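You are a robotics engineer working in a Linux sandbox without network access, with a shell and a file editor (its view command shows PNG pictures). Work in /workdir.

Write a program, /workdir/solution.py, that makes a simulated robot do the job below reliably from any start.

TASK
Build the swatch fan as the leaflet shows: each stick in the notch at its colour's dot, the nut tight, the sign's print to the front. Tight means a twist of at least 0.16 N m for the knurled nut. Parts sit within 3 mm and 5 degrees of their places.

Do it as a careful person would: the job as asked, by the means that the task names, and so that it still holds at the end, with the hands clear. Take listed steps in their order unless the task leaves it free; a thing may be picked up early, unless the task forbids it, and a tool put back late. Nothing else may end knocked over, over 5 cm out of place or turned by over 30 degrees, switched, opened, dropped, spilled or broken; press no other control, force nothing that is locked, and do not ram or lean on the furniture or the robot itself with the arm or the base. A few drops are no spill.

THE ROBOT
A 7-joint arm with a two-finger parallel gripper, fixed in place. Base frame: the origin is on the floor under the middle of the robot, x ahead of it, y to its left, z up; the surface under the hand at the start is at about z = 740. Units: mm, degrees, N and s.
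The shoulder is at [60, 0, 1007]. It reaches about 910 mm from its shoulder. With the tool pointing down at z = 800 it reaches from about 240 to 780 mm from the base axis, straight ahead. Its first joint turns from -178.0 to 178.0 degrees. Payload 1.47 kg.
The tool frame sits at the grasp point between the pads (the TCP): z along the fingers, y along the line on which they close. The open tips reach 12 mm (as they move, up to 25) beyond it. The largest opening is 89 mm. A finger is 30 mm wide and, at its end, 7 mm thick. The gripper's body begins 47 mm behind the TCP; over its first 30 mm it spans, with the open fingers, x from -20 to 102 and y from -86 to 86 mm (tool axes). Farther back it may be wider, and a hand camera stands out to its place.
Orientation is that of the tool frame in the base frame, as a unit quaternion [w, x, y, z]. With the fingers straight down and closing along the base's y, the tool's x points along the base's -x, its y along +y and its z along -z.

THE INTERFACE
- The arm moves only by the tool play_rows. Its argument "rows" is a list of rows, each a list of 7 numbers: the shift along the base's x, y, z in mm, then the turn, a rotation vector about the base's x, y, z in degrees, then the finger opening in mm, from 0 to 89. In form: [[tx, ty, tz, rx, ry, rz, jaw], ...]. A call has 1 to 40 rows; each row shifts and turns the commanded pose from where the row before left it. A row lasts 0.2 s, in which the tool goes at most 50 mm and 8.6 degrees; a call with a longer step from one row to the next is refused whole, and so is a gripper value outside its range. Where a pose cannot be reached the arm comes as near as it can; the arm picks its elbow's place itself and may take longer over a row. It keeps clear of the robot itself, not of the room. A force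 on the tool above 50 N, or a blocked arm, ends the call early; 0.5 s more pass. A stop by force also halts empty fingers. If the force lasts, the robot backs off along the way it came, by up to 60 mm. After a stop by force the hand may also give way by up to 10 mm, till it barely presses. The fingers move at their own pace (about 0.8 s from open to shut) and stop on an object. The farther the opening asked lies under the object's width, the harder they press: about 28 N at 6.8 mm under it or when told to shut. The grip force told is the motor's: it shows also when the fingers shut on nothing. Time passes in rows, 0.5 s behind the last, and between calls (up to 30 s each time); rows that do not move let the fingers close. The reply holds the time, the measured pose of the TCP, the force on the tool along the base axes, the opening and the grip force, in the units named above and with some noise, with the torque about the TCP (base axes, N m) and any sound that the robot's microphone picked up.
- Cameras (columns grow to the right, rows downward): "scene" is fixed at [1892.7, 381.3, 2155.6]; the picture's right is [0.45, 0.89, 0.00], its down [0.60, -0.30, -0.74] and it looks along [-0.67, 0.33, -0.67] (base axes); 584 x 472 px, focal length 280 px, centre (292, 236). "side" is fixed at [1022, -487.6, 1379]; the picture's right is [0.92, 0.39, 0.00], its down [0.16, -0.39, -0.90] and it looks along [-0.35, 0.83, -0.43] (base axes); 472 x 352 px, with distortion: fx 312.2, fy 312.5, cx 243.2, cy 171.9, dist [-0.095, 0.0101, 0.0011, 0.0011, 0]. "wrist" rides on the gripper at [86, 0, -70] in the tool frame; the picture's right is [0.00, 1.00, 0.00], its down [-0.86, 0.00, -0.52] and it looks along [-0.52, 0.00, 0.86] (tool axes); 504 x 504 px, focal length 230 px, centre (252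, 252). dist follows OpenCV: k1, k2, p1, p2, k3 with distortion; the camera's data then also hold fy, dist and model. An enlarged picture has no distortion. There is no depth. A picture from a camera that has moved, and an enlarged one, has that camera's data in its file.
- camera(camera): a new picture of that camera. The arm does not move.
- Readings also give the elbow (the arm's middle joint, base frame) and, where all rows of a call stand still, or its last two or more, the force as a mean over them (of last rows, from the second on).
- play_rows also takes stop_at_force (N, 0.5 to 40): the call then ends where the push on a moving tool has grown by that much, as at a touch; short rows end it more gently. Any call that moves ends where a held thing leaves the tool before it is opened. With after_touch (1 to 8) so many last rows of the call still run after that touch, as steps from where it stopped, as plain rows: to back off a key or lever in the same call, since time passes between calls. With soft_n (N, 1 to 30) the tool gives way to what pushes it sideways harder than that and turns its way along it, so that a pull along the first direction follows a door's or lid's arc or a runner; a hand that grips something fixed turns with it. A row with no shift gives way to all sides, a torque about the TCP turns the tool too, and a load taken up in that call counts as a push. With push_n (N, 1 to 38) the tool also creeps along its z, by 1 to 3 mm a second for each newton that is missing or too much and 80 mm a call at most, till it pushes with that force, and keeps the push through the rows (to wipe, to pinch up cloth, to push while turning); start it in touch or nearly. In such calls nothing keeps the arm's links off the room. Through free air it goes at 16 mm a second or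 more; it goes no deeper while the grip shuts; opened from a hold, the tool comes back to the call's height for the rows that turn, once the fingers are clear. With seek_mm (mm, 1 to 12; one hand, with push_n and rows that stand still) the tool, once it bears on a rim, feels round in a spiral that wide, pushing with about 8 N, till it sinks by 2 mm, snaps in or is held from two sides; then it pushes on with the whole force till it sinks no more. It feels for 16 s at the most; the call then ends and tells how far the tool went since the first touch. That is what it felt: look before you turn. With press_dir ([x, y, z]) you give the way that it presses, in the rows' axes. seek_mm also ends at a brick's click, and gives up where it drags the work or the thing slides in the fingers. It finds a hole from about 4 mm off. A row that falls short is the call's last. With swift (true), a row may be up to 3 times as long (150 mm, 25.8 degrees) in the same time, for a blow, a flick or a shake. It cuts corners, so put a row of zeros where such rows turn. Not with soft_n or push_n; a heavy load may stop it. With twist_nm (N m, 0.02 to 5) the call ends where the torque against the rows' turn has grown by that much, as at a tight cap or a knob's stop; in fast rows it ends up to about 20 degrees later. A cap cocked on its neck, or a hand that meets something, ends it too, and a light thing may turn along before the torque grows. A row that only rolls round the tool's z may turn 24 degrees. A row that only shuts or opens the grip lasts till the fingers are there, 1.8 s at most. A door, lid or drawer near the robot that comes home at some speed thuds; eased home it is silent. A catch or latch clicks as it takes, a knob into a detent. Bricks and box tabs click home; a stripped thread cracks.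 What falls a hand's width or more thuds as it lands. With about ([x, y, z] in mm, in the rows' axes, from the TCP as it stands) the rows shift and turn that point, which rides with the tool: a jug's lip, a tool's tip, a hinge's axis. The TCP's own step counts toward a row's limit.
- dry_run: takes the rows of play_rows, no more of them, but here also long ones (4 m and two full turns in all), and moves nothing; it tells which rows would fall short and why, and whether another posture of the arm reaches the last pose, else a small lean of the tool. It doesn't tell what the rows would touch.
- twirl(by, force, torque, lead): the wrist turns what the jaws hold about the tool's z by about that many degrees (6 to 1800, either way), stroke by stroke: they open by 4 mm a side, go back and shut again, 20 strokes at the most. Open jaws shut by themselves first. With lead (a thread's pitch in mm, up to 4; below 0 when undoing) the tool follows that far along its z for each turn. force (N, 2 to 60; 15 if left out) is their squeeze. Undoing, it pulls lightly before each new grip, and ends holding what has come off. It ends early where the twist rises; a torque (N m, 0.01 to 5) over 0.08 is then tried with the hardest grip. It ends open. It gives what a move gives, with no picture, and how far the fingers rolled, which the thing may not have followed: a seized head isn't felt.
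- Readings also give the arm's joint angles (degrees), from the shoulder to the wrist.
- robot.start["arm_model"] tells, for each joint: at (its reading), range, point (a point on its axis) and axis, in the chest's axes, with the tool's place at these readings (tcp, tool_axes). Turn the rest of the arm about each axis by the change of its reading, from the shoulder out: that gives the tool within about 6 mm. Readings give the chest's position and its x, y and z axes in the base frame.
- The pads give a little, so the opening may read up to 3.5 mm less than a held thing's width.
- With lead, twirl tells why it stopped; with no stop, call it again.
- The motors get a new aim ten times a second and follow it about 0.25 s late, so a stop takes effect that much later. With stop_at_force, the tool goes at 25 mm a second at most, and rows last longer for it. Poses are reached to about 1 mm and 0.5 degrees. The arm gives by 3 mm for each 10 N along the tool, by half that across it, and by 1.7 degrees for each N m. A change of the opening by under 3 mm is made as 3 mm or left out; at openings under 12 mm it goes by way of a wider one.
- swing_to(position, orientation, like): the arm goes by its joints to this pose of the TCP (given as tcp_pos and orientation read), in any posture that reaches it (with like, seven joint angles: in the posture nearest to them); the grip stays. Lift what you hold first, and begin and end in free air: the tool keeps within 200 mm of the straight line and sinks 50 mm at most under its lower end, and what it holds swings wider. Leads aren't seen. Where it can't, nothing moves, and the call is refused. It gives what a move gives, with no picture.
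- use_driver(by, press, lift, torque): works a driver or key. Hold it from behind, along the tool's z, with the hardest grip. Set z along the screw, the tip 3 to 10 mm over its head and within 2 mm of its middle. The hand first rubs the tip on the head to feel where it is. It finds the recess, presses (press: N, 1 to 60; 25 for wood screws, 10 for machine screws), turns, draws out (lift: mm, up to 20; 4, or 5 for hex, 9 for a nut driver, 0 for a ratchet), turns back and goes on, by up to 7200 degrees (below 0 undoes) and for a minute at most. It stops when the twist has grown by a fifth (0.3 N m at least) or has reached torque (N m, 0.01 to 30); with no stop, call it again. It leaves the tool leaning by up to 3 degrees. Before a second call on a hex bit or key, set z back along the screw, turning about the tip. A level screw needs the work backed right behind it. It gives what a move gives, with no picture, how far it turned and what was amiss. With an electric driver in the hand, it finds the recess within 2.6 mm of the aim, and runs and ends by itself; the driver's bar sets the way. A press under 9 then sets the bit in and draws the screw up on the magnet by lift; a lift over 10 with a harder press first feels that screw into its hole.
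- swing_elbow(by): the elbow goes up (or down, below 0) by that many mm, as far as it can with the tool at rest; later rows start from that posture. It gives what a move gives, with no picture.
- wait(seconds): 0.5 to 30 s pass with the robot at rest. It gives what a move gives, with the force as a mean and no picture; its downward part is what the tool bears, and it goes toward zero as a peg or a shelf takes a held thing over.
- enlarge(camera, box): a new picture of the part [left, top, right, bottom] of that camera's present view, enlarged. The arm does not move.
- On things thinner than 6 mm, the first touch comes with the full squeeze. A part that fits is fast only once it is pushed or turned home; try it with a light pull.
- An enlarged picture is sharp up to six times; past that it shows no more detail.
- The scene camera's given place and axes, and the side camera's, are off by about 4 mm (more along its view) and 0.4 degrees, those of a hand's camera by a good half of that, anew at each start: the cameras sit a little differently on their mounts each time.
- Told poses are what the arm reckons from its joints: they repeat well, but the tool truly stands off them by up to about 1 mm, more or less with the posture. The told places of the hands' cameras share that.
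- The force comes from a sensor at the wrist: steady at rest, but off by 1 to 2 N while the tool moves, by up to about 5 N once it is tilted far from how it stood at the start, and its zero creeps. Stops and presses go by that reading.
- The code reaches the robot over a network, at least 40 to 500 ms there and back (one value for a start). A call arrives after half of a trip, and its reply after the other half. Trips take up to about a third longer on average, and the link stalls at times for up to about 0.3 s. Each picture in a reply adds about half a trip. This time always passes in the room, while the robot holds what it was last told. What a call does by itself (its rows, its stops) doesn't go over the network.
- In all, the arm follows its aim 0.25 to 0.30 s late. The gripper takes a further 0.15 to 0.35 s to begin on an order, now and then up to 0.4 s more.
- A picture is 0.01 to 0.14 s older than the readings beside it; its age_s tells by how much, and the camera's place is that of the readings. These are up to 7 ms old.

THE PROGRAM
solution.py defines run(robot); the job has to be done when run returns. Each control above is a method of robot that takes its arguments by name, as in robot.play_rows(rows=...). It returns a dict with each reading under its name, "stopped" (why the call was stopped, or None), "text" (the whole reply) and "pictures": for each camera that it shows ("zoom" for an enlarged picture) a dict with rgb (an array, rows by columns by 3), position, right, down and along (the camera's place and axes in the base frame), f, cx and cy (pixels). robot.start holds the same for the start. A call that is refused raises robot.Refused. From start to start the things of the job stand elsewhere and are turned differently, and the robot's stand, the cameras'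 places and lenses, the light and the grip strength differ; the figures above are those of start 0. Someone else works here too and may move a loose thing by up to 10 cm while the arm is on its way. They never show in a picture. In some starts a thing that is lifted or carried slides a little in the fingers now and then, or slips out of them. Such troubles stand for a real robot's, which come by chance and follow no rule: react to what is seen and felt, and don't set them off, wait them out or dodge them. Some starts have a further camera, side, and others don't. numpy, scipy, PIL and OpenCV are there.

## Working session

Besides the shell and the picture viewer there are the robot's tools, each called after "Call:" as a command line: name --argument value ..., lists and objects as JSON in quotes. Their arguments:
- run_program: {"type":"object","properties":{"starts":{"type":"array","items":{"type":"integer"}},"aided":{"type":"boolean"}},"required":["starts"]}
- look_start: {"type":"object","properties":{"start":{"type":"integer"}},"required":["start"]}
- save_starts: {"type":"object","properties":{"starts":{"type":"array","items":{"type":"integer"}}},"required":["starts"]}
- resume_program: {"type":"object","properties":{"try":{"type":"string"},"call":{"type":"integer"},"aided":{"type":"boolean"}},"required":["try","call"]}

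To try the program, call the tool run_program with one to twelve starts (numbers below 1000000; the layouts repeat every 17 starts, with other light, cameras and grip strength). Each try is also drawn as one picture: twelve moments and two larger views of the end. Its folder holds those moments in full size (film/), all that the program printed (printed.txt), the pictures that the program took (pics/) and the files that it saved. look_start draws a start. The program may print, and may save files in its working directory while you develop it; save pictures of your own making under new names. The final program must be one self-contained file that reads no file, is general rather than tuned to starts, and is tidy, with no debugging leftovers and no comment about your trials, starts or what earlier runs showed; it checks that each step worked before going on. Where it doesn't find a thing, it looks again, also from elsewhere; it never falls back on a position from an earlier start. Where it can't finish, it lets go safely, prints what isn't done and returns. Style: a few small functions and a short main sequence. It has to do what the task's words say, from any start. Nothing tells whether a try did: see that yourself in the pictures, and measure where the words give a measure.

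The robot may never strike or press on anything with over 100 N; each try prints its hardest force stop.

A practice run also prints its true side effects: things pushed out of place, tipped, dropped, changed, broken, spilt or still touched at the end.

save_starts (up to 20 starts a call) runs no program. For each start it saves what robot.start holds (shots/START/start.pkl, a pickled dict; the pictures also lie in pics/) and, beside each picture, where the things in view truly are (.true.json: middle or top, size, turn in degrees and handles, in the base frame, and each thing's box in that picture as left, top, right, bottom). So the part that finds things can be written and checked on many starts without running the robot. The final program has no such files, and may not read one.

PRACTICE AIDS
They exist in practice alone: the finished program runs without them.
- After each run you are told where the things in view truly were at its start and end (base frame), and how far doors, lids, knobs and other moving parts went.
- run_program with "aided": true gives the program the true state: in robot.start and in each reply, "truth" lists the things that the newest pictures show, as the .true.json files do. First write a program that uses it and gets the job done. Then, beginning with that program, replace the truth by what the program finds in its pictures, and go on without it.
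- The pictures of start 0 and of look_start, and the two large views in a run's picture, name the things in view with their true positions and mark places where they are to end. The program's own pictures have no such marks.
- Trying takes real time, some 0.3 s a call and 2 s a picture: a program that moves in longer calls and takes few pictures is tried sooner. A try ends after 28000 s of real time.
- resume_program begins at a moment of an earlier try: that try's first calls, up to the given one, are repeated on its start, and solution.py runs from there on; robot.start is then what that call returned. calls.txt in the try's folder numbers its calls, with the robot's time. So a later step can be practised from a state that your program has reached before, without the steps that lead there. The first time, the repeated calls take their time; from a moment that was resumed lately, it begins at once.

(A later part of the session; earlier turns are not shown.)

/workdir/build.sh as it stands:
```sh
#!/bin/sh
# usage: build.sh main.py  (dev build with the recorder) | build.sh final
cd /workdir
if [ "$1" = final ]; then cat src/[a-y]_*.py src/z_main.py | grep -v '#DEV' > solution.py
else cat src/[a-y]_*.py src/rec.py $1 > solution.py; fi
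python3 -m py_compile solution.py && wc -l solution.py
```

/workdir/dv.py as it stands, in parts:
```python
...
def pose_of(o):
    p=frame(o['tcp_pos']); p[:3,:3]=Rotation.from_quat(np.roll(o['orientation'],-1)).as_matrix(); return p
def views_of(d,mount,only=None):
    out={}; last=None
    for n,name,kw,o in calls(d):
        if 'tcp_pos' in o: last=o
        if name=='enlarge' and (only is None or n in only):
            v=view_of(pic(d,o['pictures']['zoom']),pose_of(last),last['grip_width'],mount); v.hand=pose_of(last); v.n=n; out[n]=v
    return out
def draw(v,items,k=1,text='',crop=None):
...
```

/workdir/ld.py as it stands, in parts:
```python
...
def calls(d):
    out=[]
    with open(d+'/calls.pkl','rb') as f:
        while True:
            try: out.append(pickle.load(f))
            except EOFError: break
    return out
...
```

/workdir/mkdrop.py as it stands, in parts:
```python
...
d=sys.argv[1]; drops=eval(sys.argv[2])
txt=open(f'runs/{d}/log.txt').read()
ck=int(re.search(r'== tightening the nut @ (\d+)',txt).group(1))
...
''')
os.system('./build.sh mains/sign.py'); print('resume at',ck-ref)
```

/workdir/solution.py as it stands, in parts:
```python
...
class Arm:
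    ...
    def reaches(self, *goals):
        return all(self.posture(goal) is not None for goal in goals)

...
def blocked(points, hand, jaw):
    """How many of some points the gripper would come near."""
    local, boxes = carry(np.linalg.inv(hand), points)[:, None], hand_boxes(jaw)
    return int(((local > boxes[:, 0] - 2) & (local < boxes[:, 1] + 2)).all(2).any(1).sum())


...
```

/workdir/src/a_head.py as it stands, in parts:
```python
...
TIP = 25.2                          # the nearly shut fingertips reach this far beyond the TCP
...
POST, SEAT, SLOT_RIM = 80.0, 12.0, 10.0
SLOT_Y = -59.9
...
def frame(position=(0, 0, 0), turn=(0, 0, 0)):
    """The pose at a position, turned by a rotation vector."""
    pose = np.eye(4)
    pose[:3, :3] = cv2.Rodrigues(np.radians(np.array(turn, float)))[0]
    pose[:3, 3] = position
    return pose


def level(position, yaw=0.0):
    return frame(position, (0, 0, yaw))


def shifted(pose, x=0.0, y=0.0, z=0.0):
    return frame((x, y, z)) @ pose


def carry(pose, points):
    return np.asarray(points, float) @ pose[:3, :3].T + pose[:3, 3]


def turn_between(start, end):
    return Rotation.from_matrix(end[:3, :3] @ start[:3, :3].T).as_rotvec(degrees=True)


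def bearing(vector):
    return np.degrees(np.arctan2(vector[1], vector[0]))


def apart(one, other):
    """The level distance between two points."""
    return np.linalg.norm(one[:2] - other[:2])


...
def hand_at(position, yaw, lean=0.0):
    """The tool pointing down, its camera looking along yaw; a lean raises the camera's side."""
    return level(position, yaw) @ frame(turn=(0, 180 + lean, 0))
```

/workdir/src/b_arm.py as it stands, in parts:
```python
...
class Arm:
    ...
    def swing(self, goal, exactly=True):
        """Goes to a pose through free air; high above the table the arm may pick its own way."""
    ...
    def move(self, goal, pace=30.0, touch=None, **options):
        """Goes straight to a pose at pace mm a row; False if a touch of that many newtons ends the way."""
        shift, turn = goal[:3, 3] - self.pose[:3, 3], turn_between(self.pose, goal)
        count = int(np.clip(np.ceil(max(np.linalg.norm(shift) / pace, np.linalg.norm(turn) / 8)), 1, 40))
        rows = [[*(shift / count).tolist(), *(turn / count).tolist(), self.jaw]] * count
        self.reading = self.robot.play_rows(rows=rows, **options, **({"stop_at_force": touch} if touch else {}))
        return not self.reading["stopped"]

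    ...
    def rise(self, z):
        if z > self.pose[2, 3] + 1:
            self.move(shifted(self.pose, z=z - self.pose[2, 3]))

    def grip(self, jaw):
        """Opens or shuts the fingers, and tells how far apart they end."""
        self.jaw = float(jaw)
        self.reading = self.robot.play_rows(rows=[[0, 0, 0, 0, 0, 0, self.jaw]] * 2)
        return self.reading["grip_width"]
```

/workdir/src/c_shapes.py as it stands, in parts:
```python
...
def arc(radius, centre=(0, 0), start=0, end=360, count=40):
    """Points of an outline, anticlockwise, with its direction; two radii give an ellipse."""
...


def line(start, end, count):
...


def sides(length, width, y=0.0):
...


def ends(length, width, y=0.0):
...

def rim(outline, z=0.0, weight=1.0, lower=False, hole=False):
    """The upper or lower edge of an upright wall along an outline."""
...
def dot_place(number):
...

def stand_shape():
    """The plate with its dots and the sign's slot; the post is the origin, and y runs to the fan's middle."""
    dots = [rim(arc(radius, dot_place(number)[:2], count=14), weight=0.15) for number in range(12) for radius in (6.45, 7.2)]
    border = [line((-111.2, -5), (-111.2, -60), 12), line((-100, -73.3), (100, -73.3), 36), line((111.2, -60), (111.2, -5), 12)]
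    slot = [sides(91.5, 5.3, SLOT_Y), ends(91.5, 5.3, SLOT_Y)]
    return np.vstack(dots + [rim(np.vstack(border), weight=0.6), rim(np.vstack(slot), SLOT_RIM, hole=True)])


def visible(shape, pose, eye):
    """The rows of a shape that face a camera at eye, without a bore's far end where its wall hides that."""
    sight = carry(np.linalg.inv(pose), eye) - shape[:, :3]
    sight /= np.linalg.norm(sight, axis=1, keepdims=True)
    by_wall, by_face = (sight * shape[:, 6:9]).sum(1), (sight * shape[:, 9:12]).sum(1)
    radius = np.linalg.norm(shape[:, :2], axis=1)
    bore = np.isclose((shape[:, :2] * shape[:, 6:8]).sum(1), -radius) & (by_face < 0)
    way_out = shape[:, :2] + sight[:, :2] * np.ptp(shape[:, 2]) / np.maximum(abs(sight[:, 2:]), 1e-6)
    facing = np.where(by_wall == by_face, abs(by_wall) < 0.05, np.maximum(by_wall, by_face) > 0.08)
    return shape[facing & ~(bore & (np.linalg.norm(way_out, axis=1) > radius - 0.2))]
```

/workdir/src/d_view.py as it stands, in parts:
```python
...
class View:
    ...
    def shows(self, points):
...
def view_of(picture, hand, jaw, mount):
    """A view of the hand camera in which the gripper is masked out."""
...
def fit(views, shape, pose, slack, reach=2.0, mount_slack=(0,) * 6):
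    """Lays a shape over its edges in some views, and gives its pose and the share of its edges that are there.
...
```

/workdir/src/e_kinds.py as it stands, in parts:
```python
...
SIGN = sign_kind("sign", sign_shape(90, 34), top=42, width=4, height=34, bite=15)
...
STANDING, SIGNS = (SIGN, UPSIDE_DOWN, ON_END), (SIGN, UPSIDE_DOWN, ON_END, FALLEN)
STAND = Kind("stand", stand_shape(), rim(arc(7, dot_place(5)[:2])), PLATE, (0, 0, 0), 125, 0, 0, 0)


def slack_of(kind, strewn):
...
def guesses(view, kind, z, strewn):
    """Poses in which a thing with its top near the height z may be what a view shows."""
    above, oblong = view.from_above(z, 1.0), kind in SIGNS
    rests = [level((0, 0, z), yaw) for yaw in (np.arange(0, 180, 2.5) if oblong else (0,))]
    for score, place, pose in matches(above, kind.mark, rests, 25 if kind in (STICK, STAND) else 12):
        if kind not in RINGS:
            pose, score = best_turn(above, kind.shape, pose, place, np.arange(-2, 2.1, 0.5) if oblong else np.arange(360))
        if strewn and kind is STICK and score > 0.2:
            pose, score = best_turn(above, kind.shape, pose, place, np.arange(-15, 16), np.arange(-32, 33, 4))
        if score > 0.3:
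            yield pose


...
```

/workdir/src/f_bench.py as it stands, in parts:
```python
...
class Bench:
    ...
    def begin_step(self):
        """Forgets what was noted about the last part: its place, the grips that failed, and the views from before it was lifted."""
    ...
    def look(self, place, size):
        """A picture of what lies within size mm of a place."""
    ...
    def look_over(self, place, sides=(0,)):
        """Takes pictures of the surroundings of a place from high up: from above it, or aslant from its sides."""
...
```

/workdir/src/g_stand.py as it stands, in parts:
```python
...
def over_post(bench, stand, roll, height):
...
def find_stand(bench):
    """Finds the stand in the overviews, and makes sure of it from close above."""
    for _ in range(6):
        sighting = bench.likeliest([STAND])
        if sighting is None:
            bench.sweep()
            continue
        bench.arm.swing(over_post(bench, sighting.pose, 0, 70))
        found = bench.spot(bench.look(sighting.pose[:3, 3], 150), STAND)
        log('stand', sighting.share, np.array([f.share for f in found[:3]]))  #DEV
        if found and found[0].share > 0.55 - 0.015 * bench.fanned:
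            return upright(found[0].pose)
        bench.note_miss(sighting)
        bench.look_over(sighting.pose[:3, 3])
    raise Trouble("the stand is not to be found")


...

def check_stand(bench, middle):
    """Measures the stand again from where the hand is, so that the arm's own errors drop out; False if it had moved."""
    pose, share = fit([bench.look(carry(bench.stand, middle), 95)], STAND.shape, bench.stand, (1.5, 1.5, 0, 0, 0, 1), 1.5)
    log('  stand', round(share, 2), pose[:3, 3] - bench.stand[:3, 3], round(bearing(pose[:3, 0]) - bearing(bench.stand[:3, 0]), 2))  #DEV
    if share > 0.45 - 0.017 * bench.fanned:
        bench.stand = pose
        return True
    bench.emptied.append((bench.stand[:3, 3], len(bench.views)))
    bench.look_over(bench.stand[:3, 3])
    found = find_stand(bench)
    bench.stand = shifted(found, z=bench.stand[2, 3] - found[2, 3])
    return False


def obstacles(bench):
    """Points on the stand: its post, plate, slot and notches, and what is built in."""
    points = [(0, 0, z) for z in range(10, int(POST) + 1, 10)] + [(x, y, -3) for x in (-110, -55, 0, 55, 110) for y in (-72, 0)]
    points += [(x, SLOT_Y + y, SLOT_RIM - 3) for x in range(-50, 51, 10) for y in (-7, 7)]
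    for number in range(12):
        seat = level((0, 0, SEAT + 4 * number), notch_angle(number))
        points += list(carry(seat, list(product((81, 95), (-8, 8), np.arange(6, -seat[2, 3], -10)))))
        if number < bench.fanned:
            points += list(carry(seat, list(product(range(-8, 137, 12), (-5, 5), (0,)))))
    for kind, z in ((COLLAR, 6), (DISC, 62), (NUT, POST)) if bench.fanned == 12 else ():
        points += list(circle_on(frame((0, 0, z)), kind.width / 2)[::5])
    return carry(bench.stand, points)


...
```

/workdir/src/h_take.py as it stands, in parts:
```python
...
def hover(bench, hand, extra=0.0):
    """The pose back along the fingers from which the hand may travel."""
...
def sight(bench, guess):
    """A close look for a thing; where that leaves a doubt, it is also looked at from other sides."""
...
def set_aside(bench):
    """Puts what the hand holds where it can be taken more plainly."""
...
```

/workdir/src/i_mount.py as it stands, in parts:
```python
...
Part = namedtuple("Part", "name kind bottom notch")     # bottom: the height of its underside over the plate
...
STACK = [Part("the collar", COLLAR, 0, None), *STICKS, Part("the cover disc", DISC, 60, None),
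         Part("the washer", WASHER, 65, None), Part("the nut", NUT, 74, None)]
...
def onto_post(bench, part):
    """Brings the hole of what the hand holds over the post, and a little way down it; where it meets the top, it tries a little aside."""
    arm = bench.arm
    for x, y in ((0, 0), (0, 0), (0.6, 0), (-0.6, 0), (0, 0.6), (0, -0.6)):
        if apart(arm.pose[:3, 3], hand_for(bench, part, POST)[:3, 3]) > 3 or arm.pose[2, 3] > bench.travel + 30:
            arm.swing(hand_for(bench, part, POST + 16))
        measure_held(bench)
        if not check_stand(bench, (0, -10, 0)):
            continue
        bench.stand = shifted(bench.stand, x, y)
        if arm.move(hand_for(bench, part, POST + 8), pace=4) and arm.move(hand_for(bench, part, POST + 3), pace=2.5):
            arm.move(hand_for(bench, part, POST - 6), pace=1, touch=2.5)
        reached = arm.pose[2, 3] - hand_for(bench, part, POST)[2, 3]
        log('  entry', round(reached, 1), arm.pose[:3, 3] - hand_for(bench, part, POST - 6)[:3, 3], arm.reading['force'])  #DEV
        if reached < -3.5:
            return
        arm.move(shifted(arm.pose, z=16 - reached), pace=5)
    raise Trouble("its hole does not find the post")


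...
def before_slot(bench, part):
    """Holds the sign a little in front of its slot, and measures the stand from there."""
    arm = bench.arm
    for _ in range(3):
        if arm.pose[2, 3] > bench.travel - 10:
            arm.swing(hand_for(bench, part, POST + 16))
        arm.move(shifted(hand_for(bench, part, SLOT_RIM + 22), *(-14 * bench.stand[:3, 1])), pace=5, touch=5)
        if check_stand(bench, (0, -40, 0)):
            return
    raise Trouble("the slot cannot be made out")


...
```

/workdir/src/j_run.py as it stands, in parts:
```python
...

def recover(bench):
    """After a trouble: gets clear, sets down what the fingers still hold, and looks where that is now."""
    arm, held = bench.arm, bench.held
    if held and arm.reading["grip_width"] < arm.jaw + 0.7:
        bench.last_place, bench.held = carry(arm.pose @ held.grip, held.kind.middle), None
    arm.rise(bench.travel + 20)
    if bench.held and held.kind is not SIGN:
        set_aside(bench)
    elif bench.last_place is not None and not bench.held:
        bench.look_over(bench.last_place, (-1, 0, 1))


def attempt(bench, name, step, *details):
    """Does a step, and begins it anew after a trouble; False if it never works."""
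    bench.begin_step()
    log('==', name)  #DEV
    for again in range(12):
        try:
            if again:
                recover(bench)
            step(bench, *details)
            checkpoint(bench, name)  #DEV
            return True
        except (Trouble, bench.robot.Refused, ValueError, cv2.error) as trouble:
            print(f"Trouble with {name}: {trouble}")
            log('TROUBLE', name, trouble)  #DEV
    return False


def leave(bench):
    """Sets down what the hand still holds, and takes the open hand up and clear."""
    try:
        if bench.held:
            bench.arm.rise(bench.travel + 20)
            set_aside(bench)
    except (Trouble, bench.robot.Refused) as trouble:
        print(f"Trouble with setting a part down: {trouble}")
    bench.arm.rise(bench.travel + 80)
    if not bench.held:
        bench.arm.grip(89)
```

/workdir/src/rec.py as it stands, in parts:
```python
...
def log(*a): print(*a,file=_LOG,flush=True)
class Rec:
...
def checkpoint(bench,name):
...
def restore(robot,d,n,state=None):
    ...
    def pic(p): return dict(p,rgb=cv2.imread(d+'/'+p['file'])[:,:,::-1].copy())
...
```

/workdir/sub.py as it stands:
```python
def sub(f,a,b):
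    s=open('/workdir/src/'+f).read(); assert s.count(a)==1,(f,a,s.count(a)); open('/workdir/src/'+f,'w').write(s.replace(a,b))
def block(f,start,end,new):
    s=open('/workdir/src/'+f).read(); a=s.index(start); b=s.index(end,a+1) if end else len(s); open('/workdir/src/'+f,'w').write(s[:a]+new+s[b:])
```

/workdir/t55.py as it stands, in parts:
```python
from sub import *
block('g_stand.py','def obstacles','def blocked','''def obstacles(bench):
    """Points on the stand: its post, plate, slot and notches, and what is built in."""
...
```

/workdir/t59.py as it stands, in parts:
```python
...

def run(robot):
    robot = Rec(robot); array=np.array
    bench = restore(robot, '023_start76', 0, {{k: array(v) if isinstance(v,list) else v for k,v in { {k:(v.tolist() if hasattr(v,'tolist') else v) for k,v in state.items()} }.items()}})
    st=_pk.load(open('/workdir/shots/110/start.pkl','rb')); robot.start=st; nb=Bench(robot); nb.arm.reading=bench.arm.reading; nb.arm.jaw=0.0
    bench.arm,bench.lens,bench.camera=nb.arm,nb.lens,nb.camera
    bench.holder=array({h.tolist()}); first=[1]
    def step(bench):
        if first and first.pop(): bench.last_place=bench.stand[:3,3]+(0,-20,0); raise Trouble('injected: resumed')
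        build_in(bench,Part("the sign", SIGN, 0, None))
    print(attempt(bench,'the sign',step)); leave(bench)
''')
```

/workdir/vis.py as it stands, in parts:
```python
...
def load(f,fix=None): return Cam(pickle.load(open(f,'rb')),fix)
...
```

View /workdir/runs/034_start110/film.png

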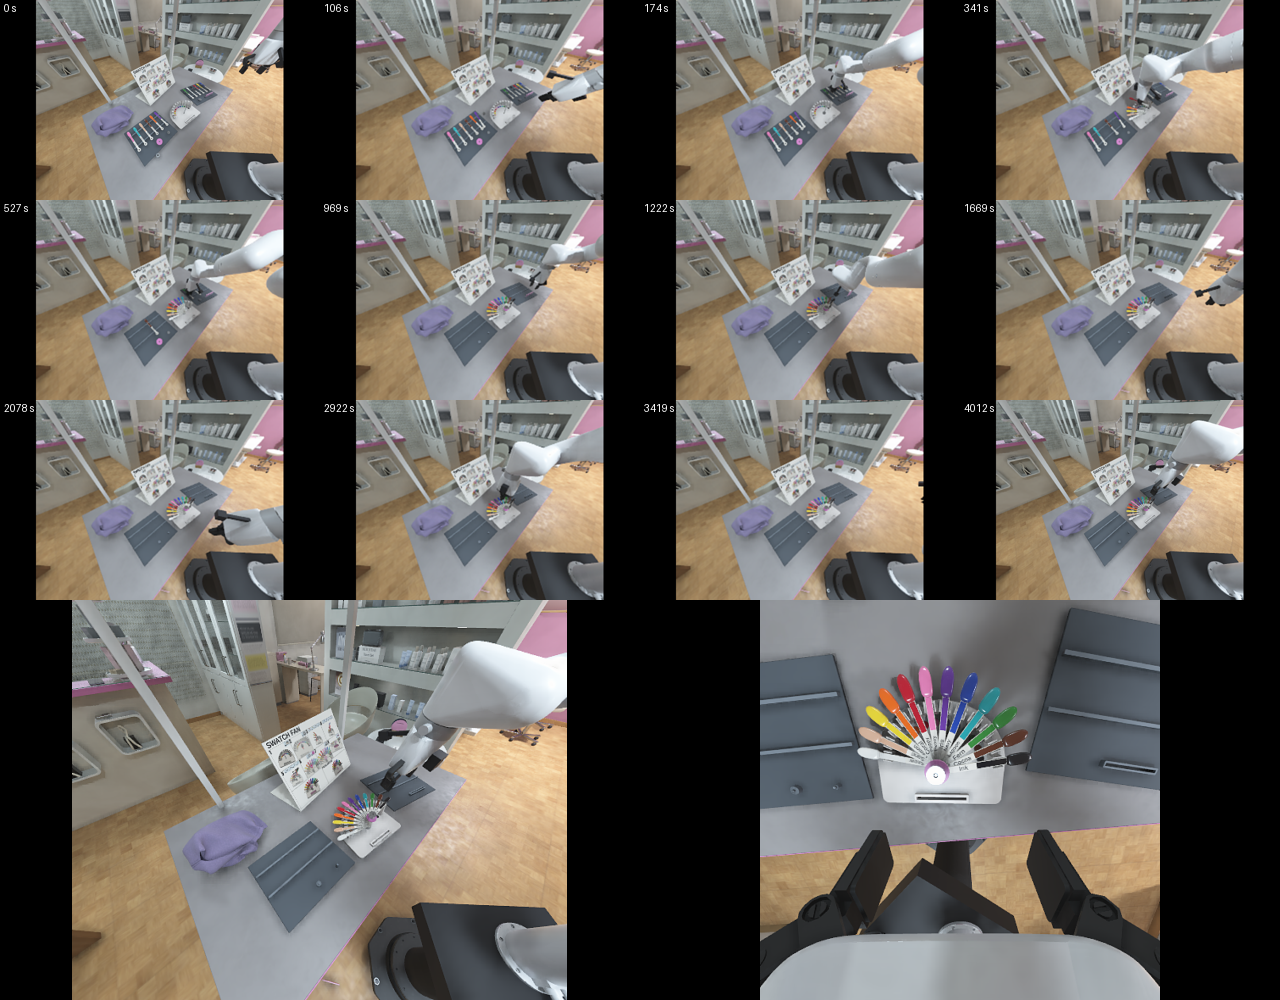

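```bash
cd /workdir; for r in runs/021_* runs/023_* runs/029_* runs/032*; do echo "${r#runs/} $(grep -E '^  stand' $r/log.txt | awk '{printf "%s ", $2}' | sed 's/0\././g' | cut -c1-110)"; done; grep -B1 "  stand 0.24" runs/034_start110/log.txt | cut -c1-60; cat > t60.py <<'EOF'
from t56 import *
import re
d='runs/034_start110'; L=open(d+'/log.txt').read(); n=int(re.search(r'#(\d+) enlarge[^\n]*\n  stand 0.24',L).group(1)); n2=int(re.search(r'#(\d+) enlarge[^\n]*\nstand 0.47',L).group(1))
mount=np.array([1.47,-0.12,-2.36,0.07,-0.3,-0.15]); vs=views_of(d,mount,[n,n2]); v=vs[n]
st=level((408,327.41,754),-50.88)
for dx,dy,dyaw in product((-1.5,0,1.5),(-1.5,0,1.5),(0,)):
    p,s=fit([v],STAND.shape,st@level((dx,dy,0),dyaw),(1.5,1.5,0,0,0,1),1.5); print(dx,dy,round(s,2),p[:3,3],round(bearing(p[:3,0]),2))
p,s=fit([v],STAND.shape,st,(1.5,1.5,0,0,0,1),1.5)
cv2.imwrite('v/a.png',np.hstack([draw(v,[(STAND.shape,p)],1.5),draw(vs[n2],[],1.5)]))
EOF
python3 t60.py
```

```text
021_start52 .67 .65 .66 .64 .61 .55 .54 .57 .52 .53 .48 .44 .42 .39 .42 .4 .41 .41 .36 .38 
021_start53 .75 .74 .7 .66 .64 .6 .6 .55 .53 .55 .48 .43 .42 .43 .5 .46 .41 .39 
021_start54 
021_start56 .68 .69 .69 .64 .61 .58 .56 .48 .51 .47 .47 .43 .38 .4 .42 .48 .37 .38 
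021_start58 .65 .71 .69 .65 .62 .6 .59 .54 .52 .5 .5 .47 .44 .43 .51 .47 .41 .33 .31 
021_start61 .65 .68 .71 .69 .66 .6 .58 .55 .55 .54 .5 .48 .44 .44 .41 .39 .51 .41 .34 .34 
021_start63 .65 .66 .62 .62 .57 .55 .56 .52 .49 .48 .49 .43 .39 .39 .44 .45 .41 .44 .41 .4 .43 .37 .34 
021_start64 .69 .69 .69 .65 .62 .61 .58 .56 .5 .49 .48 .43 .38 .39 .45 .48 .43 .45 .43 .33 .31 
021_start65 .7 .68 .69 .67 .65 .59 .6 .56 .53 .55 .5 .47 .4 .41 .4 .42 .35 .37 
021_start67 .64 .67 .66 .63 .6 .57 .56 .55 .53 .53 .47 .48 .42 .39 .36 .42 .4 .38 .37 
023_start68 .67 .66 .64 .64 .61 .62 .61 .55 .56 .56 .53 .5 .46 .41 .39 .45 .43 .41 .39 .38 
023_start70 .6 .69 .67 .6 .61 .6 .55 .56 .51 .49 .47 .43 .4 .41 .43 .47 .41 .44 .36 .4 
023_start71 .71 .7 .65 .64 .6 .57 .55 .57 .52 .53 .53 .47 .44 .42 .42 .44 .43 .37 .39 .37 
023_start72 .67 .7 .67 .63 .62 .54 .54 .48 .51 .5 .5 .48 .46 .39 .38 .42 .39 .4 .39 .4 .34 .36 
023_start74 .71 .71 .68 .66 .58 .58 .54 .53 .54 .51 .52 .52 .53 .47 .48 .51 .5 .52 .51 .53 .53 .49 .47 .43 .4 .4 .44 .48 .
023_start75 .65 .62 .63 .62 .58 .55 .54 .51 .52 .47 .49 .48 .47 .41 .37 .39 .37 .44 .41 
023_start76 .69 .69 .67 .65 .62 .59 .5 .51 .49 .47 .48 .44 .4 .39 .42 .41 .36 .36 
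023_start77 .59 .68 .67 .65 .61 .58 .57 .52 .5 .51 .5 .44 .4 .41 .46 .41 .37 .36 .35 .36 
023_start79 
023_start83 .69 .72 .69 .67 .64 .6 .59 .55 .52 .52 .51 .5 .47 .42 .39 .48 .46 .33 .33 
029_start101 .67 .64 .65 .61 .59 .5 .49 .47 .46 .45 .41 .44 .42 .45 .44 .4 .38 .37 .38 .42 .42 .39 .42 .38 .39 .4 
029_start79 .65 .7 .7 .65 .6 .59 .55 .53 .54 .49 .47 .44 .4 .42 .46 .44 .33 .34 
029_start86 .69 .69 .7 .66 .63 .6 .59 .54 .55 .56 .53 .52 .51 .52 .47 .41 .4 .44 .4 .37 .41 
029_start90 .66 .7 .67 .65 .62 .58 .58 .54 .53 .51 .49 .43 .41 .4 .5 .43 .38 .37 
029_start94 .57 .59 .59 .6 .68 .69 .64 .67 .64 .67 .65 .59 .54 .51 .55 .52 .51 .47 .44 .35 .41 .4 .37 .4 .34 .37 
029_start95 .64 .62 .61 .6 .58 .55 .53 .51 .5 .5 .5 .47 .43 .38 .37 .35 .4 .42 .39 .38 .38 .4 .38 .38 
029_start98 .67 .71 .67 .66 .62 .6 .57 .51 .5 .48 .46 .46 .42 .39 .42 .46 .41 .36 .37 .37 
029_start99 .68 .69 .67 .65 .6 .59 .56 .53 .51 .51 .49 .47 .45 .4 .4 .43 .39 .4 .35 .36 .36 
032_start86 .34 .37 .36 .39 .37 .35 .36 .41 .36 .35 .38 .4 
#148 enlarge {'box': [65, 78, 336, 349]}
  stand 0.24 [ 0.11 -0.31  0.  ] -0.04
-1.5 -1.5 0.18 [406.26 327.43 754.  ] -50.73
-1.5 0 0.31 [406.05 329.85 754.  ] -51.31
-1.5 1.5 0.2 [406.57 329.68 754.  ] -50.72
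0 -1.5 0.2 [407.05 326.48 754.  ] -50.73
0 0 0.24 [408.1 327.1 754. ] -50.92
0 1.5 0.16 [408.29 327.75 754.  ] -50.54
1.5 -1.5 0.17 [407.66 325.69 754.  ] -50.79
1.5 0 0.28 [408.75 326.64 754.  ] -51.63
1.5 1.5 0.13 [410.37 327.13 754.  ] -51.37
```

View /workdir/v/a.png

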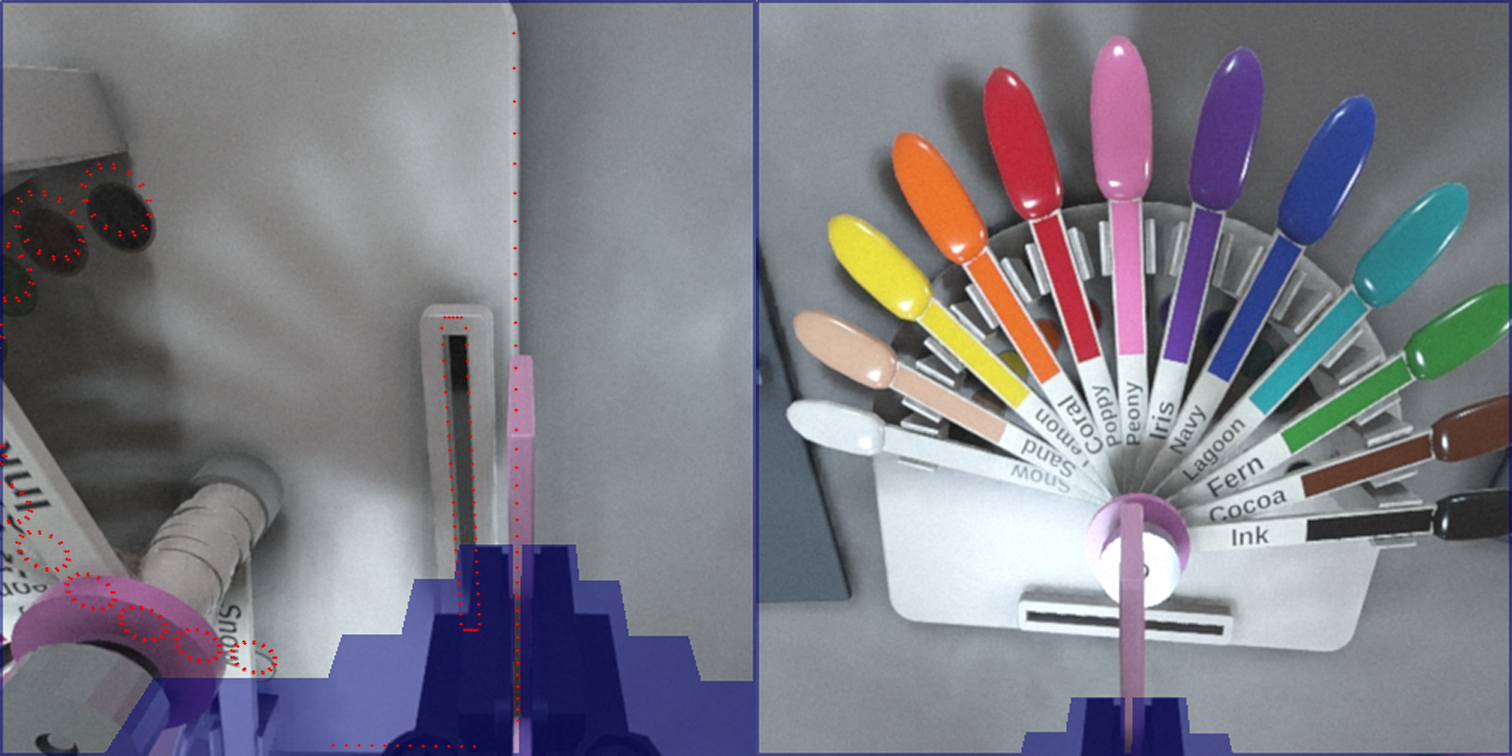

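```bash
cd /workdir; cat > t61.py <<'EOF'
from sub import *
block('c_shapes.py','def stand_shape','def visible','''def front_outlines():
    """The plate's front, its flanks, and the sides and ends of the sign's slot; the post is the origin, and y runs to the fan's middle."""
    flanks = np.vstack([line((-111.2, -5), (-111.2, -60), 12), line((111.2, -60), (111.2, -5), 12)])
    return line((-100, -73.3), (100, -73.3), 36), flanks, sides(91.5, 5.3, SLOT_Y), ends(91.5, 5.3, SLOT_Y)


def stand_shape():
    dots = [rim(arc(radius, dot_place(number)[:2], count=14), weight=0.15) for number in range(12) for radius in (6.45, 7.2)]
    return np.vstack(dots + [rim(np.vstack(front_outlines()[:2]), weight=0.6), rim(np.vstack(front_outlines()[2:]), SLOT_RIM, hole=True)])


def front_shape():
    """The part of the stand that the fan leaves in sight."""
    front, flanks, slot_sides, slot_ends = front_outlines()
    return np.vstack([rim(front), rim(flanks, weight=1.5), rim(slot_sides, SLOT_RIM, hole=True), rim(slot_ends, SLOT_RIM, 0.5, hole=True)])


''')
sub('e_kinds.py','''125, 0, 0, 0)
''','''125, 0, 0, 0)
FRONT = STAND._replace(shape=front_shape(), mark=STAND.shape[STAND.shape[:, 2] == SLOT_RIM])
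''')
sub('e_kinds.py','np.arange(0, 180, 2.5) if oblong else (0,)','np.arange(0, 180, 2.5) if oblong or kind is FRONT else (0,)')
sub('g_stand.py','0.55 - 0.015 * bench.fanned','0.55')
block('g_stand.py','def check_stand','def obstacles','''def follow_stand(bench):
    """Looks for the stand's front round its last place, and takes note if it has been moved."""
    for side in (0, -1, 1):
        bench.look_over(carry(bench.stand, (0, -30, 0)), (side,))
        view = bench.views[-1]
        fits = [fit([view], FRONT.shape, guess, (3, 3, 0, 0, 0, 2)) for guess in (bench.stand, *guesses(view, FRONT, bench.stand[2, 3], False))]
        pose, share = max(fits, key=lambda result: result[1])
        log('  front', round(share, 2), round(fits[0][1], 2), pose[:3, 3] - bench.stand[:3, 3], round(turn_between(bench.stand, pose)[2], 1))  #DEV
        if share > 0.6:
            if apart(pose[:3, 3], bench.stand[:3, 3]) > 3 or abs(turn_between(bench.stand, pose)[2]) > 2:
                bench.stand = pose
            return


def check_stand(bench, middle):
    """Measures the stand again from where the hand is, so that the arm's own errors drop out; False if it had moved."""
    view, slack = bench.look(carry(bench.stand, middle), 95), (1.5, 1.5, 0, 0, 0, 1)
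    fits = [fit([view], STAND.shape, bench.stand @ frame((x, y, 0)), slack, 1.5) for x, y in product((0, -2.5, 2.5, -5, 5), repeat=2)]
    pose, _ = max(fits, key=lambda result: result[1] - 0.01 * apart(result[0][:3, 3], bench.stand[:3, 3]))
    pose, share = fit([view], STAND.shape, pose, slack, 1.5)
    log('  stand', round(share, 2), pose[:3, 3] - bench.stand[:3, 3], round(bearing(pose[:3, 0]) - bearing(bench.stand[:3, 0]), 2))  #DEV
    if share < 0.45 - 0.017 * bench.fanned:
        follow_stand(bench)
        return False
    bench.stand = pose
    return True


''')
block('j_run.py','def recover','def leave','''def recover(bench):
    """After a trouble: gets clear, sees whether the stand has moved, sets down what the fingers still hold, and looks where that is now."""
    arm, held = bench.arm, bench.held
    if held and arm.reading["grip_width"] < arm.jaw + 0.7:
        bench.last_place, bench.held = carry(arm.pose @ held.grip, held.kind.middle), None
    arm.rise(bench.travel + 20)
    if bench.tints is not None:
        follow_stand(bench)
    if bench.held and held.kind is not SIGN:
        set_aside(bench)
    elif bench.last_place is not None and not bench.held:
        bench.look_over(bench.last_place, (-1, 0, 1))


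def attempt(bench, name, step, *details):
    """Does a step, and begins it anew after a trouble; False if it never works, or the table has been searched often enough."""
    bench.begin_step()
    sweeps = bench.sweeps
    log('==', name)  #DEV
    for again in range(12):
        try:
            if again:
                recover(bench)
            step(bench, *details)
            checkpoint(bench, name)  #DEV
            return True
        except (Trouble, bench.robot.Refused, ValueError, cv2.error) as trouble:
            print(f"Trouble with {name}: {trouble}")
            log('TROUBLE', name, trouble)  #DEV
        if bench.sweeps >= sweeps + 5:
            break
    return False


''')
EOF
cp -r src src_old8; python3 t61.py; cat > t62.py <<'EOF'
from t56 import *
import re
# FRONT finder on high views
def cks(d): return sorted(int(re.search(r'ck(\d+)',f).group(1)) for f in glob.glob(d+'/ck*.pkl'))
for d in sys.argv[1:]:
    d='runs/'+d; ck=cks(d); cs=calls(d); last=None; ns=[]
    for n,name,kw,o in cs:
        if 'tcp_pos' in o: last=o
        if name=='enlarge' and abs(last['tcp_pos'][2]-990)<8 and n>ck[0]: ns.append(n)
    out=[]
    for n in ns:
        st=pickle.load(open(f'{d}/ck{max(c for c in ck if c<n)}.pkl','rb')); S=st['stand']
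        o=[c for c in cs if c[0]==n][0][3]; l=[c for c in cs if c[0]<n and 'tcp_pos' in c[3]][-1][3]
        v=view_of(pic(d,o['pictures']['zoom']),pose_of(l),l['grip_width'],st['mount'])
        inview=v.shows(carry(S,[(-46,-60,10),(46,-60,10)]))
        if sum(x[0]==inview for x in out)>=(5 if inview else 3): continue
        fits=[fit([v],FRONT.shape,g,(3,3,0,0,0,2)) for g in guesses(v,FRONT,S[2,3],False)]
        good=[(s,apart(p[:3,3],S[:3,3]),turn_between(S,p)[2]) for p,s in fits if apart(p[:3,3],S[:3,3])<3]; bad=[s for p,s in fits if apart(p[:3,3],S[:3,3])>=3]
        out.append((inview,n,np.round(max(good,default=(0,)),2).tolist(),round(float(max(bad,default=0)),2)))
    print(d[5:],' '.join(f"{'+' if a else '-'}{n}:{g}/{b}" for a,n,g,b in out))
EOF
time python3 t62.py 032_start86 029_start90 029_start86 021_start52 021_start56 021_start63 023_start68 023_start74 023_start75 023_start83 029_start101
```

```text
032_start86 +25:[0.79, 1.19, -0.5]/0.46 +27:[0.99, 1.36, -0.27]/0.45 +29:[0.94, 2.23, -0.04]/0.44 +92:[0.76, 0.47, -0.27]/0.54 +94:[0.99, 0.13, -0.13]/0.52 -118:[0]/0.46 -151:[0]/0.52 -177:[0]/0.49
029_start90 -118:[0]/0.4 +120:[0.84, 0.64, 0.39]/0.6 -122:[0]/0.32 +144:[0.75, 0.46, -0.02]/0.41 +208:[0.91, 1.32, -0.34]/0.37 -288:[0]/0.45 +317:[0.88, 1.05, -0.2]/0.35
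029_start86 -233:[0.87, 1.09, -0.01]/0.64 -438:[0]/0.52 -440:[0]/0.48
021_start52 -53:[0]/0.39 +55:[0.96, 0.55, 0.03]/0.26 -57:[0]/0.0 +246:[0.94, 1.57, 0.03]/0.4 -363:[0]/0.47 +462:[0.99, 1.65, -0.13]/0.66
021_start56 +129:[0.98, 1.7, -0.34]/0.58 +193:[0.99, 1.86, -0.27]/0.41 -273:[0]/0.42 -275:[0.83, 1.57, 0.38]/0.5 -277:[0]/0.29 +302:[0.99, 1.32, -0.26]/0.59
021_start63 -184:[0]/0.61 -268:[0]/0.54 +440:[0.8, 0.42, 0.13]/0.31 +488:[0.82, 0.36, 0.05]/0.39 -505:[0]/0.59
023_start68 -54:[0]/0.32 -56:[0]/0.0 -59:[0]/0.17 +266:[0.91, 0.73, 0.06]/0.52 +459:[0.99, 0.81, -0.06]/0.47
023_start74 -200:[0]/0.46
023_start75 +65:[0.82, 0.47, -0.02]/0.0 +451:[0.67, 1.0, -0.14]/0.55 +453:[0.8, 1.07, -0.58]/0.54 +455:[0.81, 0.63, -0.15]/0.36 +465:[0.99, 1.42, -0.37]/0.47 -538:[0]/0.44 -547:[0]/0.44 -556:[0]/0.44
023_start83 -234:[0]/0.42 -401:[0]/0.6 -403:[0]/0.5
029_start101 -86:[0]/0.28 -146:[0]/0.62 -211:[0]/0.59
real	1m53.067s
user	1m51.487s
sys	0m0.448s
```

```bash
cd /workdir; cat > t63.py <<'EOF'
from sub import *
block('g_stand.py','def follow_stand','def obstacles','''def fit_stand(bench, middle):
    """Measures the stand again from where the hand is, so that the arm's own errors drop out; False if it is not there."""
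    view, slack = bench.look(carry(bench.stand, middle), 95), (1.5, 1.5, 0, 0, 0, 1)
    fits = [fit([view], STAND.shape, bench.stand @ frame((x, y, 0)), slack, 1.5) for x, y in product((0, -2.5, 2.5, -5, 5), repeat=2)]
    pose, _ = max(fits, key=lambda result: result[1] - 0.01 * apart(result[0][:3, 3], bench.stand[:3, 3]))
    pose, share = fit([view], STAND.shape, pose, slack, 1.5)
    log('  stand', round(share, 2), pose[:3, 3] - bench.stand[:3, 3], round(bearing(pose[:3, 0]) - bearing(bench.stand[:3, 0]), 2))  #DEV
    if share < 0.45 - 0.017 * bench.fanned:
        return False
    bench.stand = pose
    return True


def follow_stand(bench):
    """Looks for the stand's front round its last place, and takes note if it has been moved."""
    for side in (0, -1, 1):
        bench.look_over(carry(bench.stand, (0, -30, 0)), (side,))
        view = bench.views[-1]
        fits = [fit([view], FRONT.shape, guess, (3, 3, 0, 0, 0, 2)) for guess in (bench.stand, *guesses(view, FRONT, bench.stand[2, 3], False))]
        pose, share = max(fits, key=lambda result: result[1])
        log('  front', round(share, 2), round(fits[0][1], 2), pose[:3, 3] - bench.stand[:3, 3], round(turn_between(bench.stand, pose)[2], 1))  #DEV
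        if share > 0.72:
            if apart(pose[:3, 3], bench.stand[:3, 3]) > 3 or abs(turn_between(bench.stand, pose)[2]) > 2:
                bench.stand = pose
                bench.arm.swing(over_post(bench, pose, 0, 70))
                fit_stand(bench, (0, -10, 0))
            return


''')
sub('i_mount.py','''        if not check_stand(bench, (0, -10, 0)):
            continue
''','''        if not fit_stand(bench, (0, -10, 0)):
            follow_stand(bench)
            continue
''')
sub('i_mount.py','''        if check_stand(bench, (0, -40, 0)):
            return
''','''        if fit_stand(bench, (0, -40, 0)):
            return
        follow_stand(bench)
''')
block('j_run.py','def recover','def attempt','''def recover(bench):
    """After a trouble: gets clear, sets down what the fingers still hold, and looks where that and the stand are now."""
    arm, held = bench.arm, bench.held
    if held and arm.reading["grip_width"] < arm.jaw + 0.7:
        bench.last_place, bench.held = carry(arm.pose @ held.grip, held.kind.middle), None
    arm.rise(bench.travel + 20)
    if bench.held and held.kind is not SIGN:
        set_aside(bench)
    elif bench.last_place is not None and not bench.held:
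        bench.look_over(bench.last_place, (-1, 0, 1))
    if bench.tints is not None:
        follow_stand(bench)


''')
EOF
python3 t63.py; grep -n check_stand src/*.py; cat > t64.py <<'EOF'
from t56 import *
import re
def log(*a): global LAST; LAST=a
def cks(d): return sorted(int(re.search(r'ck(\d+)',f).group(1)) for f in glob.glob(d+'/ck*.pkl'))
rng=np.random.default_rng(0)
for d in sys.argv[1:]:
    d='runs/'+d; ck=cks(d); cs=calls(d); ns=[int(n) for n in re.findall(r'#(\d+) enlarge[^\n]*\n  stand ',open(d+'/log.txt').read())]; rows=[]
    for n in ns:
        st=pickle.load(open(f'{d}/ck{max(c for c in ck if c<n)}.pkl','rb')); S=st['stand']
        o=[c for c in cs if c[0]==n][0][3]; l=[c for c in cs if c[0]<n and 'tcp_pos' in c[3]][-1][3]
        v=view_of(pic(d,o['pictures']['zoom']),pose_of(l),l['grip_width'],st['mount'])
        old,_=fit([v],STAND.shape,S,(1.5,1.5,0,0,0,1),1.5); row=[]
        for start in (S,S@level((*rng.uniform(-4.5,4.5,2),0),rng.uniform(-1.5,1.5)),S@level((0,0,0),rng.uniform(-3,3))@frame(carry(level((0,0,0),rng.uniform(0,360)),(rng.uniform(9,40),0,0)))):
            b=types.SimpleNamespace(stand=start,fanned=st['fanned'],look=lambda *a:v); ok=fit_stand(b,(0,0,0)); row+=[ok,apart(b.stand[:3,3],old[:3,3]),LAST[1]]
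        rows.append(row+[st['fanned']])
    r=np.array(rows); print(d[5:],len(r),'same: ok',int(r[:,0].sum()),'diff',np.sort(r[:,1])[-3:],'| nudged: ok',int(r[:,3].sum()),np.sort(r[r[:,3]>0,4])[-3:],'| moved, accepted:',r[(r[:,6]>0)&(r[:,7]>1)][:,7:].round(2).tolist())
EOF
time (python3 t64.py 029_start90 029_start86 029_start95 029_start101 > o1.txt & python3 t64.py 029_start79 029_start94 029_start98 029_start99 > o2.txt; wait); cat o1.txt o2.txt
```

```text
Traceback (most recent call last):
  File "/workdir/t64.py", line 14, in <module>
    b=types.SimpleNamespace(stand=start,fanned=st['fanned'],look=lambda *a:v); ok=fit_stand(b,(0,0,0)); row+=[ok,apart(b.stand[:3,3],old[:3,3]),LAST[1]]
                                                                                  ~~~~~~~~~^^^^^^^^^^^
  File "/workdir/src/g_stand.py", line 72, in fit_stand
    log('  stand', round(share, 2), pose[:3, 3] - bench.stand[:3, 3], round(bearing(pose[:3, 0]) - bearing(bench.stand[:3, 0]), 2))  #DEV
    ^^^
NameError: name 'log' is not defined
Traceback (most recent call last):
  File "/workdir/t64.py", line 14, in <module>
    b=types.SimpleNamespace(stand=start,fanned=st['fanned'],look=lambda *a:v); ok=fit_stand(b,(0,0,0)); row+=[ok,apart(b.stand[:3,3],old[:3,3]),LAST[1]]
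                                                                                  ~~~~~~~~~^^^^^^^^^^^
  File "/workdir/src/g_stand.py", line 72, in fit_stand
    log('  stand', round(share, 2), pose[:3, 3] - bench.stand[:3, 3], round(bearing(pose[:3, 0]) - bearing(bench.stand[:3, 0]), 2))  #DEV
    ^^^
NameError: name 'log' is not defined

real	0m1.111s
user	0m1.827s
sys	0m0.229s
```

```bash
cd /workdir; sed -i 's/^rng=/import dv; dv.log=log\nrng=/' t64.py; time (OMP_NUM_THREADS=1 python3 t64.py 029_start90 029_start86 029_start95 029_start101 > o1.txt & OMP_NUM_THREADS=1 python3 t64.py 029_start79 029_start94 029_start98 029_start99 > o2.txt; wait); cat o1.txt o2.txt
```

```text
029_start90 18 same: ok 18 diff [0.   0.   0.01] | nudged: ok 18 [0.   0.   7.05] | moved, accepted: [[22.71, 0.28, 12.0]]
029_start86 21 same: ok 21 diff [0.01 0.01 0.01] | nudged: ok 21 [0.02 0.02 0.03] | moved, accepted: [[27.51, 0.34, 10.0], [13.14, 0.25, 12.0]]
029_start95 24 same: ok 24 diff [0.02 0.03 0.15] | nudged: ok 23 [0.15 0.88 5.29] | moved, accepted: [[10.85, 0.3, 11.0], [28.61, 0.28, 12.0], [9.82, 0.35, 12.0], [15.13, 0.28, 12.0], [18.1, 0.3, 12.0]]
029_start101 26 same: ok 26 diff [0.01 0.01 0.02] | nudged: ok 26 [0.01 0.02 0.02] | moved, accepted: []
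029_start79 18 same: ok 18 diff [0.01 0.02 0.05] | nudged: ok 18 [0.01 0.02 0.58] | moved, accepted: [[32.62, 0.27, 12.0], [18.8, 0.27, 12.0]]
029_start94 26 same: ok 26 diff [0.01 0.09 0.25] | nudged: ok 26 [0.4  0.51 5.22] | moved, accepted: [[13.55, 0.3, 12.0], [32.99, 0.26, 12.0], [36.3, 0.32, 12.0]]
029_start98 20 same: ok 20 diff [0.01 0.01 0.01] | nudged: ok 19 [0.01 0.01 0.74] | moved, accepted: [[28.63, 0.36, 10.0], [7.13, 0.29, 12.0]]
029_start99 21 same: ok 21 diff [0.01 0.01 0.01] | nudged: ok 21 [0.01 0.01 0.01] | moved, accepted: [[7.55, 0.37, 10.0], [11.61, 0.29, 12.0]]
real	0m50.921s
user	1m37.753s
sys	0m0.627s
```

```bash
cd /workdir; cat runs/02[139]_*/log.txt runs/032*/log.txt | grep -E '^  stand' | sed -E 's/.*\[ *([-0-9.]+) +([-0-9.]+).*/\1 \2/' | awk '{printf "%.1f\n", sqrt($1^2+$2^2)}' | sort -n | uniq -c | tr '\n' ' '; python3 - <<'EOF'
from sub import *
sub('g_stand.py','''    if share < 0.45 - 0.017 * bench.fanned:
        return False
    bench.stand = pose
    return True
''','''    if share < 0.45 - 0.017 * bench.fanned:
        return False
    before, bench.stand = bench.stand, pose
    return apart(pose[:3, 3], before[:3, 3]) < 2.2
''')
sub('g_stand.py','False if it is not there.','False if it has moved.')
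EOF
cat > mknudge.py <<'EOF'
import sys,re,os
d=sys.argv[1]
txt=open(f'runs/{d}/log.txt').read(); key='== the black stick @'
ck=int(re.search(key+r' (\d+)',txt).group(1)); ref=len(re.findall('REFUSED',txt[:txt.index(key)]))
open('mains/nudge.py','w').write(f'''

def run(robot):
    robot = Rec(robot)
    bench = restore(robot, {d!r}, {ck}); arm=bench.arm
    steps = [*[(part.name, build_in, part) for part in STACK[-3:]], ("tightening the nut", tighten, STACK[-1]), ("the sign", build_in, Part("the sign", SIGN, 0, None))]
    for step,(x,y,dx,dy) in zip(steps,((-60,-90,0,30),(0,0,0,0),(70,-90,0,25),(0,-90,0,15),(-128,-45,25,0))):
        if dx or dy:
            arm.grip(0); yaw=bearing(bench.stand[:3,0])+(90 if dx else 0); hand=hand_at(carry(bench.stand,(x,y,TIP-9)),yaw+180*bool(dx))
            if not dx: hand=hand_at(carry(bench.stand,(x,y-6,0)),yaw+90,40)@frame((0,0,-TIP))@frame((0,0,0)); hand=hand_at(carry(bench.stand,(x,y-6,TIP-9)),yaw-90)
            arm.swing(hover(bench,hand)); arm.move(hand,pace=8,touch=5); arm.move(shifted(hand,*(bench.stand[:3,:3]@(dx,dy,0))),pace=3,touch=20); arm.move(hand,pace=5); arm.rise(bench.travel); log('NUDGE',dx,dy)
        if not attempt(bench,*step): print('failed'); break
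    leave(bench)
''')
os.system('./build.sh mains/nudge.py'); print('resume at',ck-ref)
EOF
python3 mknudge.py 029_start98
```

```text
     18 0.0     143 0.1     161 0.2      95 0.3      70 0.4      28 0.5      13 0.6      11 0.7       3 0.8       2 0.9       5 1.0       1 1.3       1 1.5 1492 solution.py
resume at 331
```

Call:
resume_program --try "029_start98" --call 331

```text
start 98: the program ran to its end; ended at 1066 s after 170 calls; force stops 0; side effects: none; picture: runs/035_start98/film.png
truly, at the start (base frame, mm): swatch fan stand middle [507.0, -88.0, 787.0], turned -170.0 degrees; spacer collar middle [359.0, 236.0, 754.0], turned -143.0 degrees; white swatch stick middle [492.0, -357.0, 760.0], turned -86.0 degrees; beige swatch stick middle [485.0, 194.0, 760.0], turned -90.0 degrees; yellow swatch stick middle [500.0, -492.0, 760.0], turned -86.0 degrees; orange swatch stick middle [485.0, 104.0, 760.0], turned -90.0 degrees; red swatch stick middle [497.0, -447.0, 760.0], turned -86.0 degrees; pink swatch stick middle [484.0, 284.0, 760.0], turned -90.0 degrees; purple swatch stick middle [485.0, 59.0, 760.0], turned -90.0 degrees; blue swatch stick middle [503.0, -537.0, 760.0], turned -86.0 degrees; teal swatch stick middle [484.0, 239.0, 760.0], turned -90.0 degrees; green swatch stick middle [489.0, -312.0, 760.0], turned -86.0 degrees; brown swatch stick middle [485.0, 149.0, 760.0], turned -90.0 degrees; black swatch stick middle [495.0, -402.0, 760.0], turned -86.0 degrees; cover disc middle [375.0, 171.0, 759.0], turned -90.0 degrees; steel washer middle [376.0, 91.0, 761.0], turned -90.0 degrees
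truly, at the end (base frame, mm): swatch fan stand middle [499.0, -115.0, 787.0], turned -170.0 degrees; spacer collar middle [497.0, -102.0, 760.0], turned -25.0 degrees; white swatch stick middle [561.0, -101.0, 769.0], turned -90.0 degrees; beige swatch stick middle [558.0, -117.0, 773.0], turned -105.0 degrees; yellow swatch stick middle [552.0, -132.0, 777.0], turned -119.0 degrees; orange swatch stick middle [543.0, -145.0, 781.0], turned -134.0 degrees; red swatch stick middle [530.0, -155.0, 785.0], turned -148.0 degrees; pink swatch stick middle [516.0, -161.0, 790.0], turned -163.0 degrees; purple swatch stick middle [500.0, -164.0, 794.0], turned -177.0 degrees; blue swatch stick middle [484.0, -163.0, 798.0], turned 168.0 degrees; teal swatch stick middle [468.0, -157.0, 802.0], turned 153.0 degrees; green swatch stick middle [455.0, -148.0, 806.0], turned 138.0 degrees; brown swatch stick middle [445.0, -136.0, 810.0], turned 124.0 degrees; black swatch stick middle [438.0, -122.0, 814.0], turned 109.0 degrees; cover disc middle [497.0, -101.0, 816.0], turned 27.0 degrees; shade sign middle [487.0, -42.0, 771.0], turned -171.0 degrees
```

```bash
cd /workdir; R=$(ls runs | tail -1); echo $R; grep -E "NUDGE|front|  stand|TROUBLE|seated|^==" runs/$R/log.txt | sed -E 's/ +/ /g' | cut -c1-70 | head -70
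```

```text
035_start98
NUDGE 0 30
== the cover disc
 stand 0.17 [ 2.89 -1.99 0. ] -0.04
 front 0.99 0.23 [ -1.08 -14.18 0. ] -6.6
 stand 0.44 [-0.11 -0.56 0. ] -0.02
 stand 0.45 [-0.02 0.23 0. ] -0.02
 seated 0.88 [-0.39 0.63 -0.31] [-0.75 -0.11 0. ] False
== the cover disc @ 36
== the washer
 stand 0.45 [0.16 0.15 0. ] -0.06
 seated 0.75 [ 0.52 -0.03 -0.66] [-0.51 0.08 0. ] False
== the washer @ 56
NUDGE 0 25
== the nut
 stand 0.17 [ 0.15 -0.46 0. ] -0.36
 front 0.99 0.34 [ 1.92 -8.48 0. ] 4.3
 stand 0.45 [-0.44 -0.43 0. ] -0.09
 stand 0.43 [ 0.2 -0.17 0. ] -0.07
 stand 0.41 [-0.01 0.08 0. ] 0.03
 stand 0.41 [-0.58 0.07 0. ] -0.05
 seated 0.97 [-0.09 0.6 -0.07] [ 0.05 0.1 -0. ] False
== the nut @ 102
NUDGE 0 15
== tightening the nut
 seated 0.81 [1.16 0.93 0.72] [ 0.34 -0.13 -0. ] False
 seated 0.96 [1.95 0.43 0.46] [0.05 0.16 0. ] False
== tightening the nut @ 120
NUDGE 25 0
== the sign
 stand 0.26 [ 2.41 -2.31 0. ] 2.03
 front 0.97 0.46 [-9.75 -1.21 0. ] 0.6
 stand 0.42 [-0.22 -0.19 0. ] -0.1
 stand 0.34 [ 0.2 -0.37 0. ] -0.07
 stand 0.38 [ 0.05 -0.05 0. ] 0.0
 seated 0.9 [ 0.12 0.35 -0.88] [ 0.06 0.32 -0.07] False
== the sign @ 168
```

```bash
cd /workdir; python3 - <<'EOF'
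from sub import *
block('h_take.py','    hand = min((hand for hand in hands if arm.reaches(hover',"    log('  drag'",'''    hand = min(hands, key=lambda hand: (not arm.reaches(hover(bench, hand), shifted(hand, *shift)),
                                        sum(blocked(solid, shifted(hand, *share * shift), 0) for share in np.linspace(0, 1, 7))))
''')
EOF
./build.sh final; python3 tidy.py; cp -r src src_old9; cp solution.py final_036.py
```

```text
1410 solution.py
unused global run
undefined set()
longest functions [(34, 'take'), (34, 'fit'), (30, 'matches'), (25, 'sight'), (25, 'locate'), (24, 'measure_stand')]
longest line 150
```

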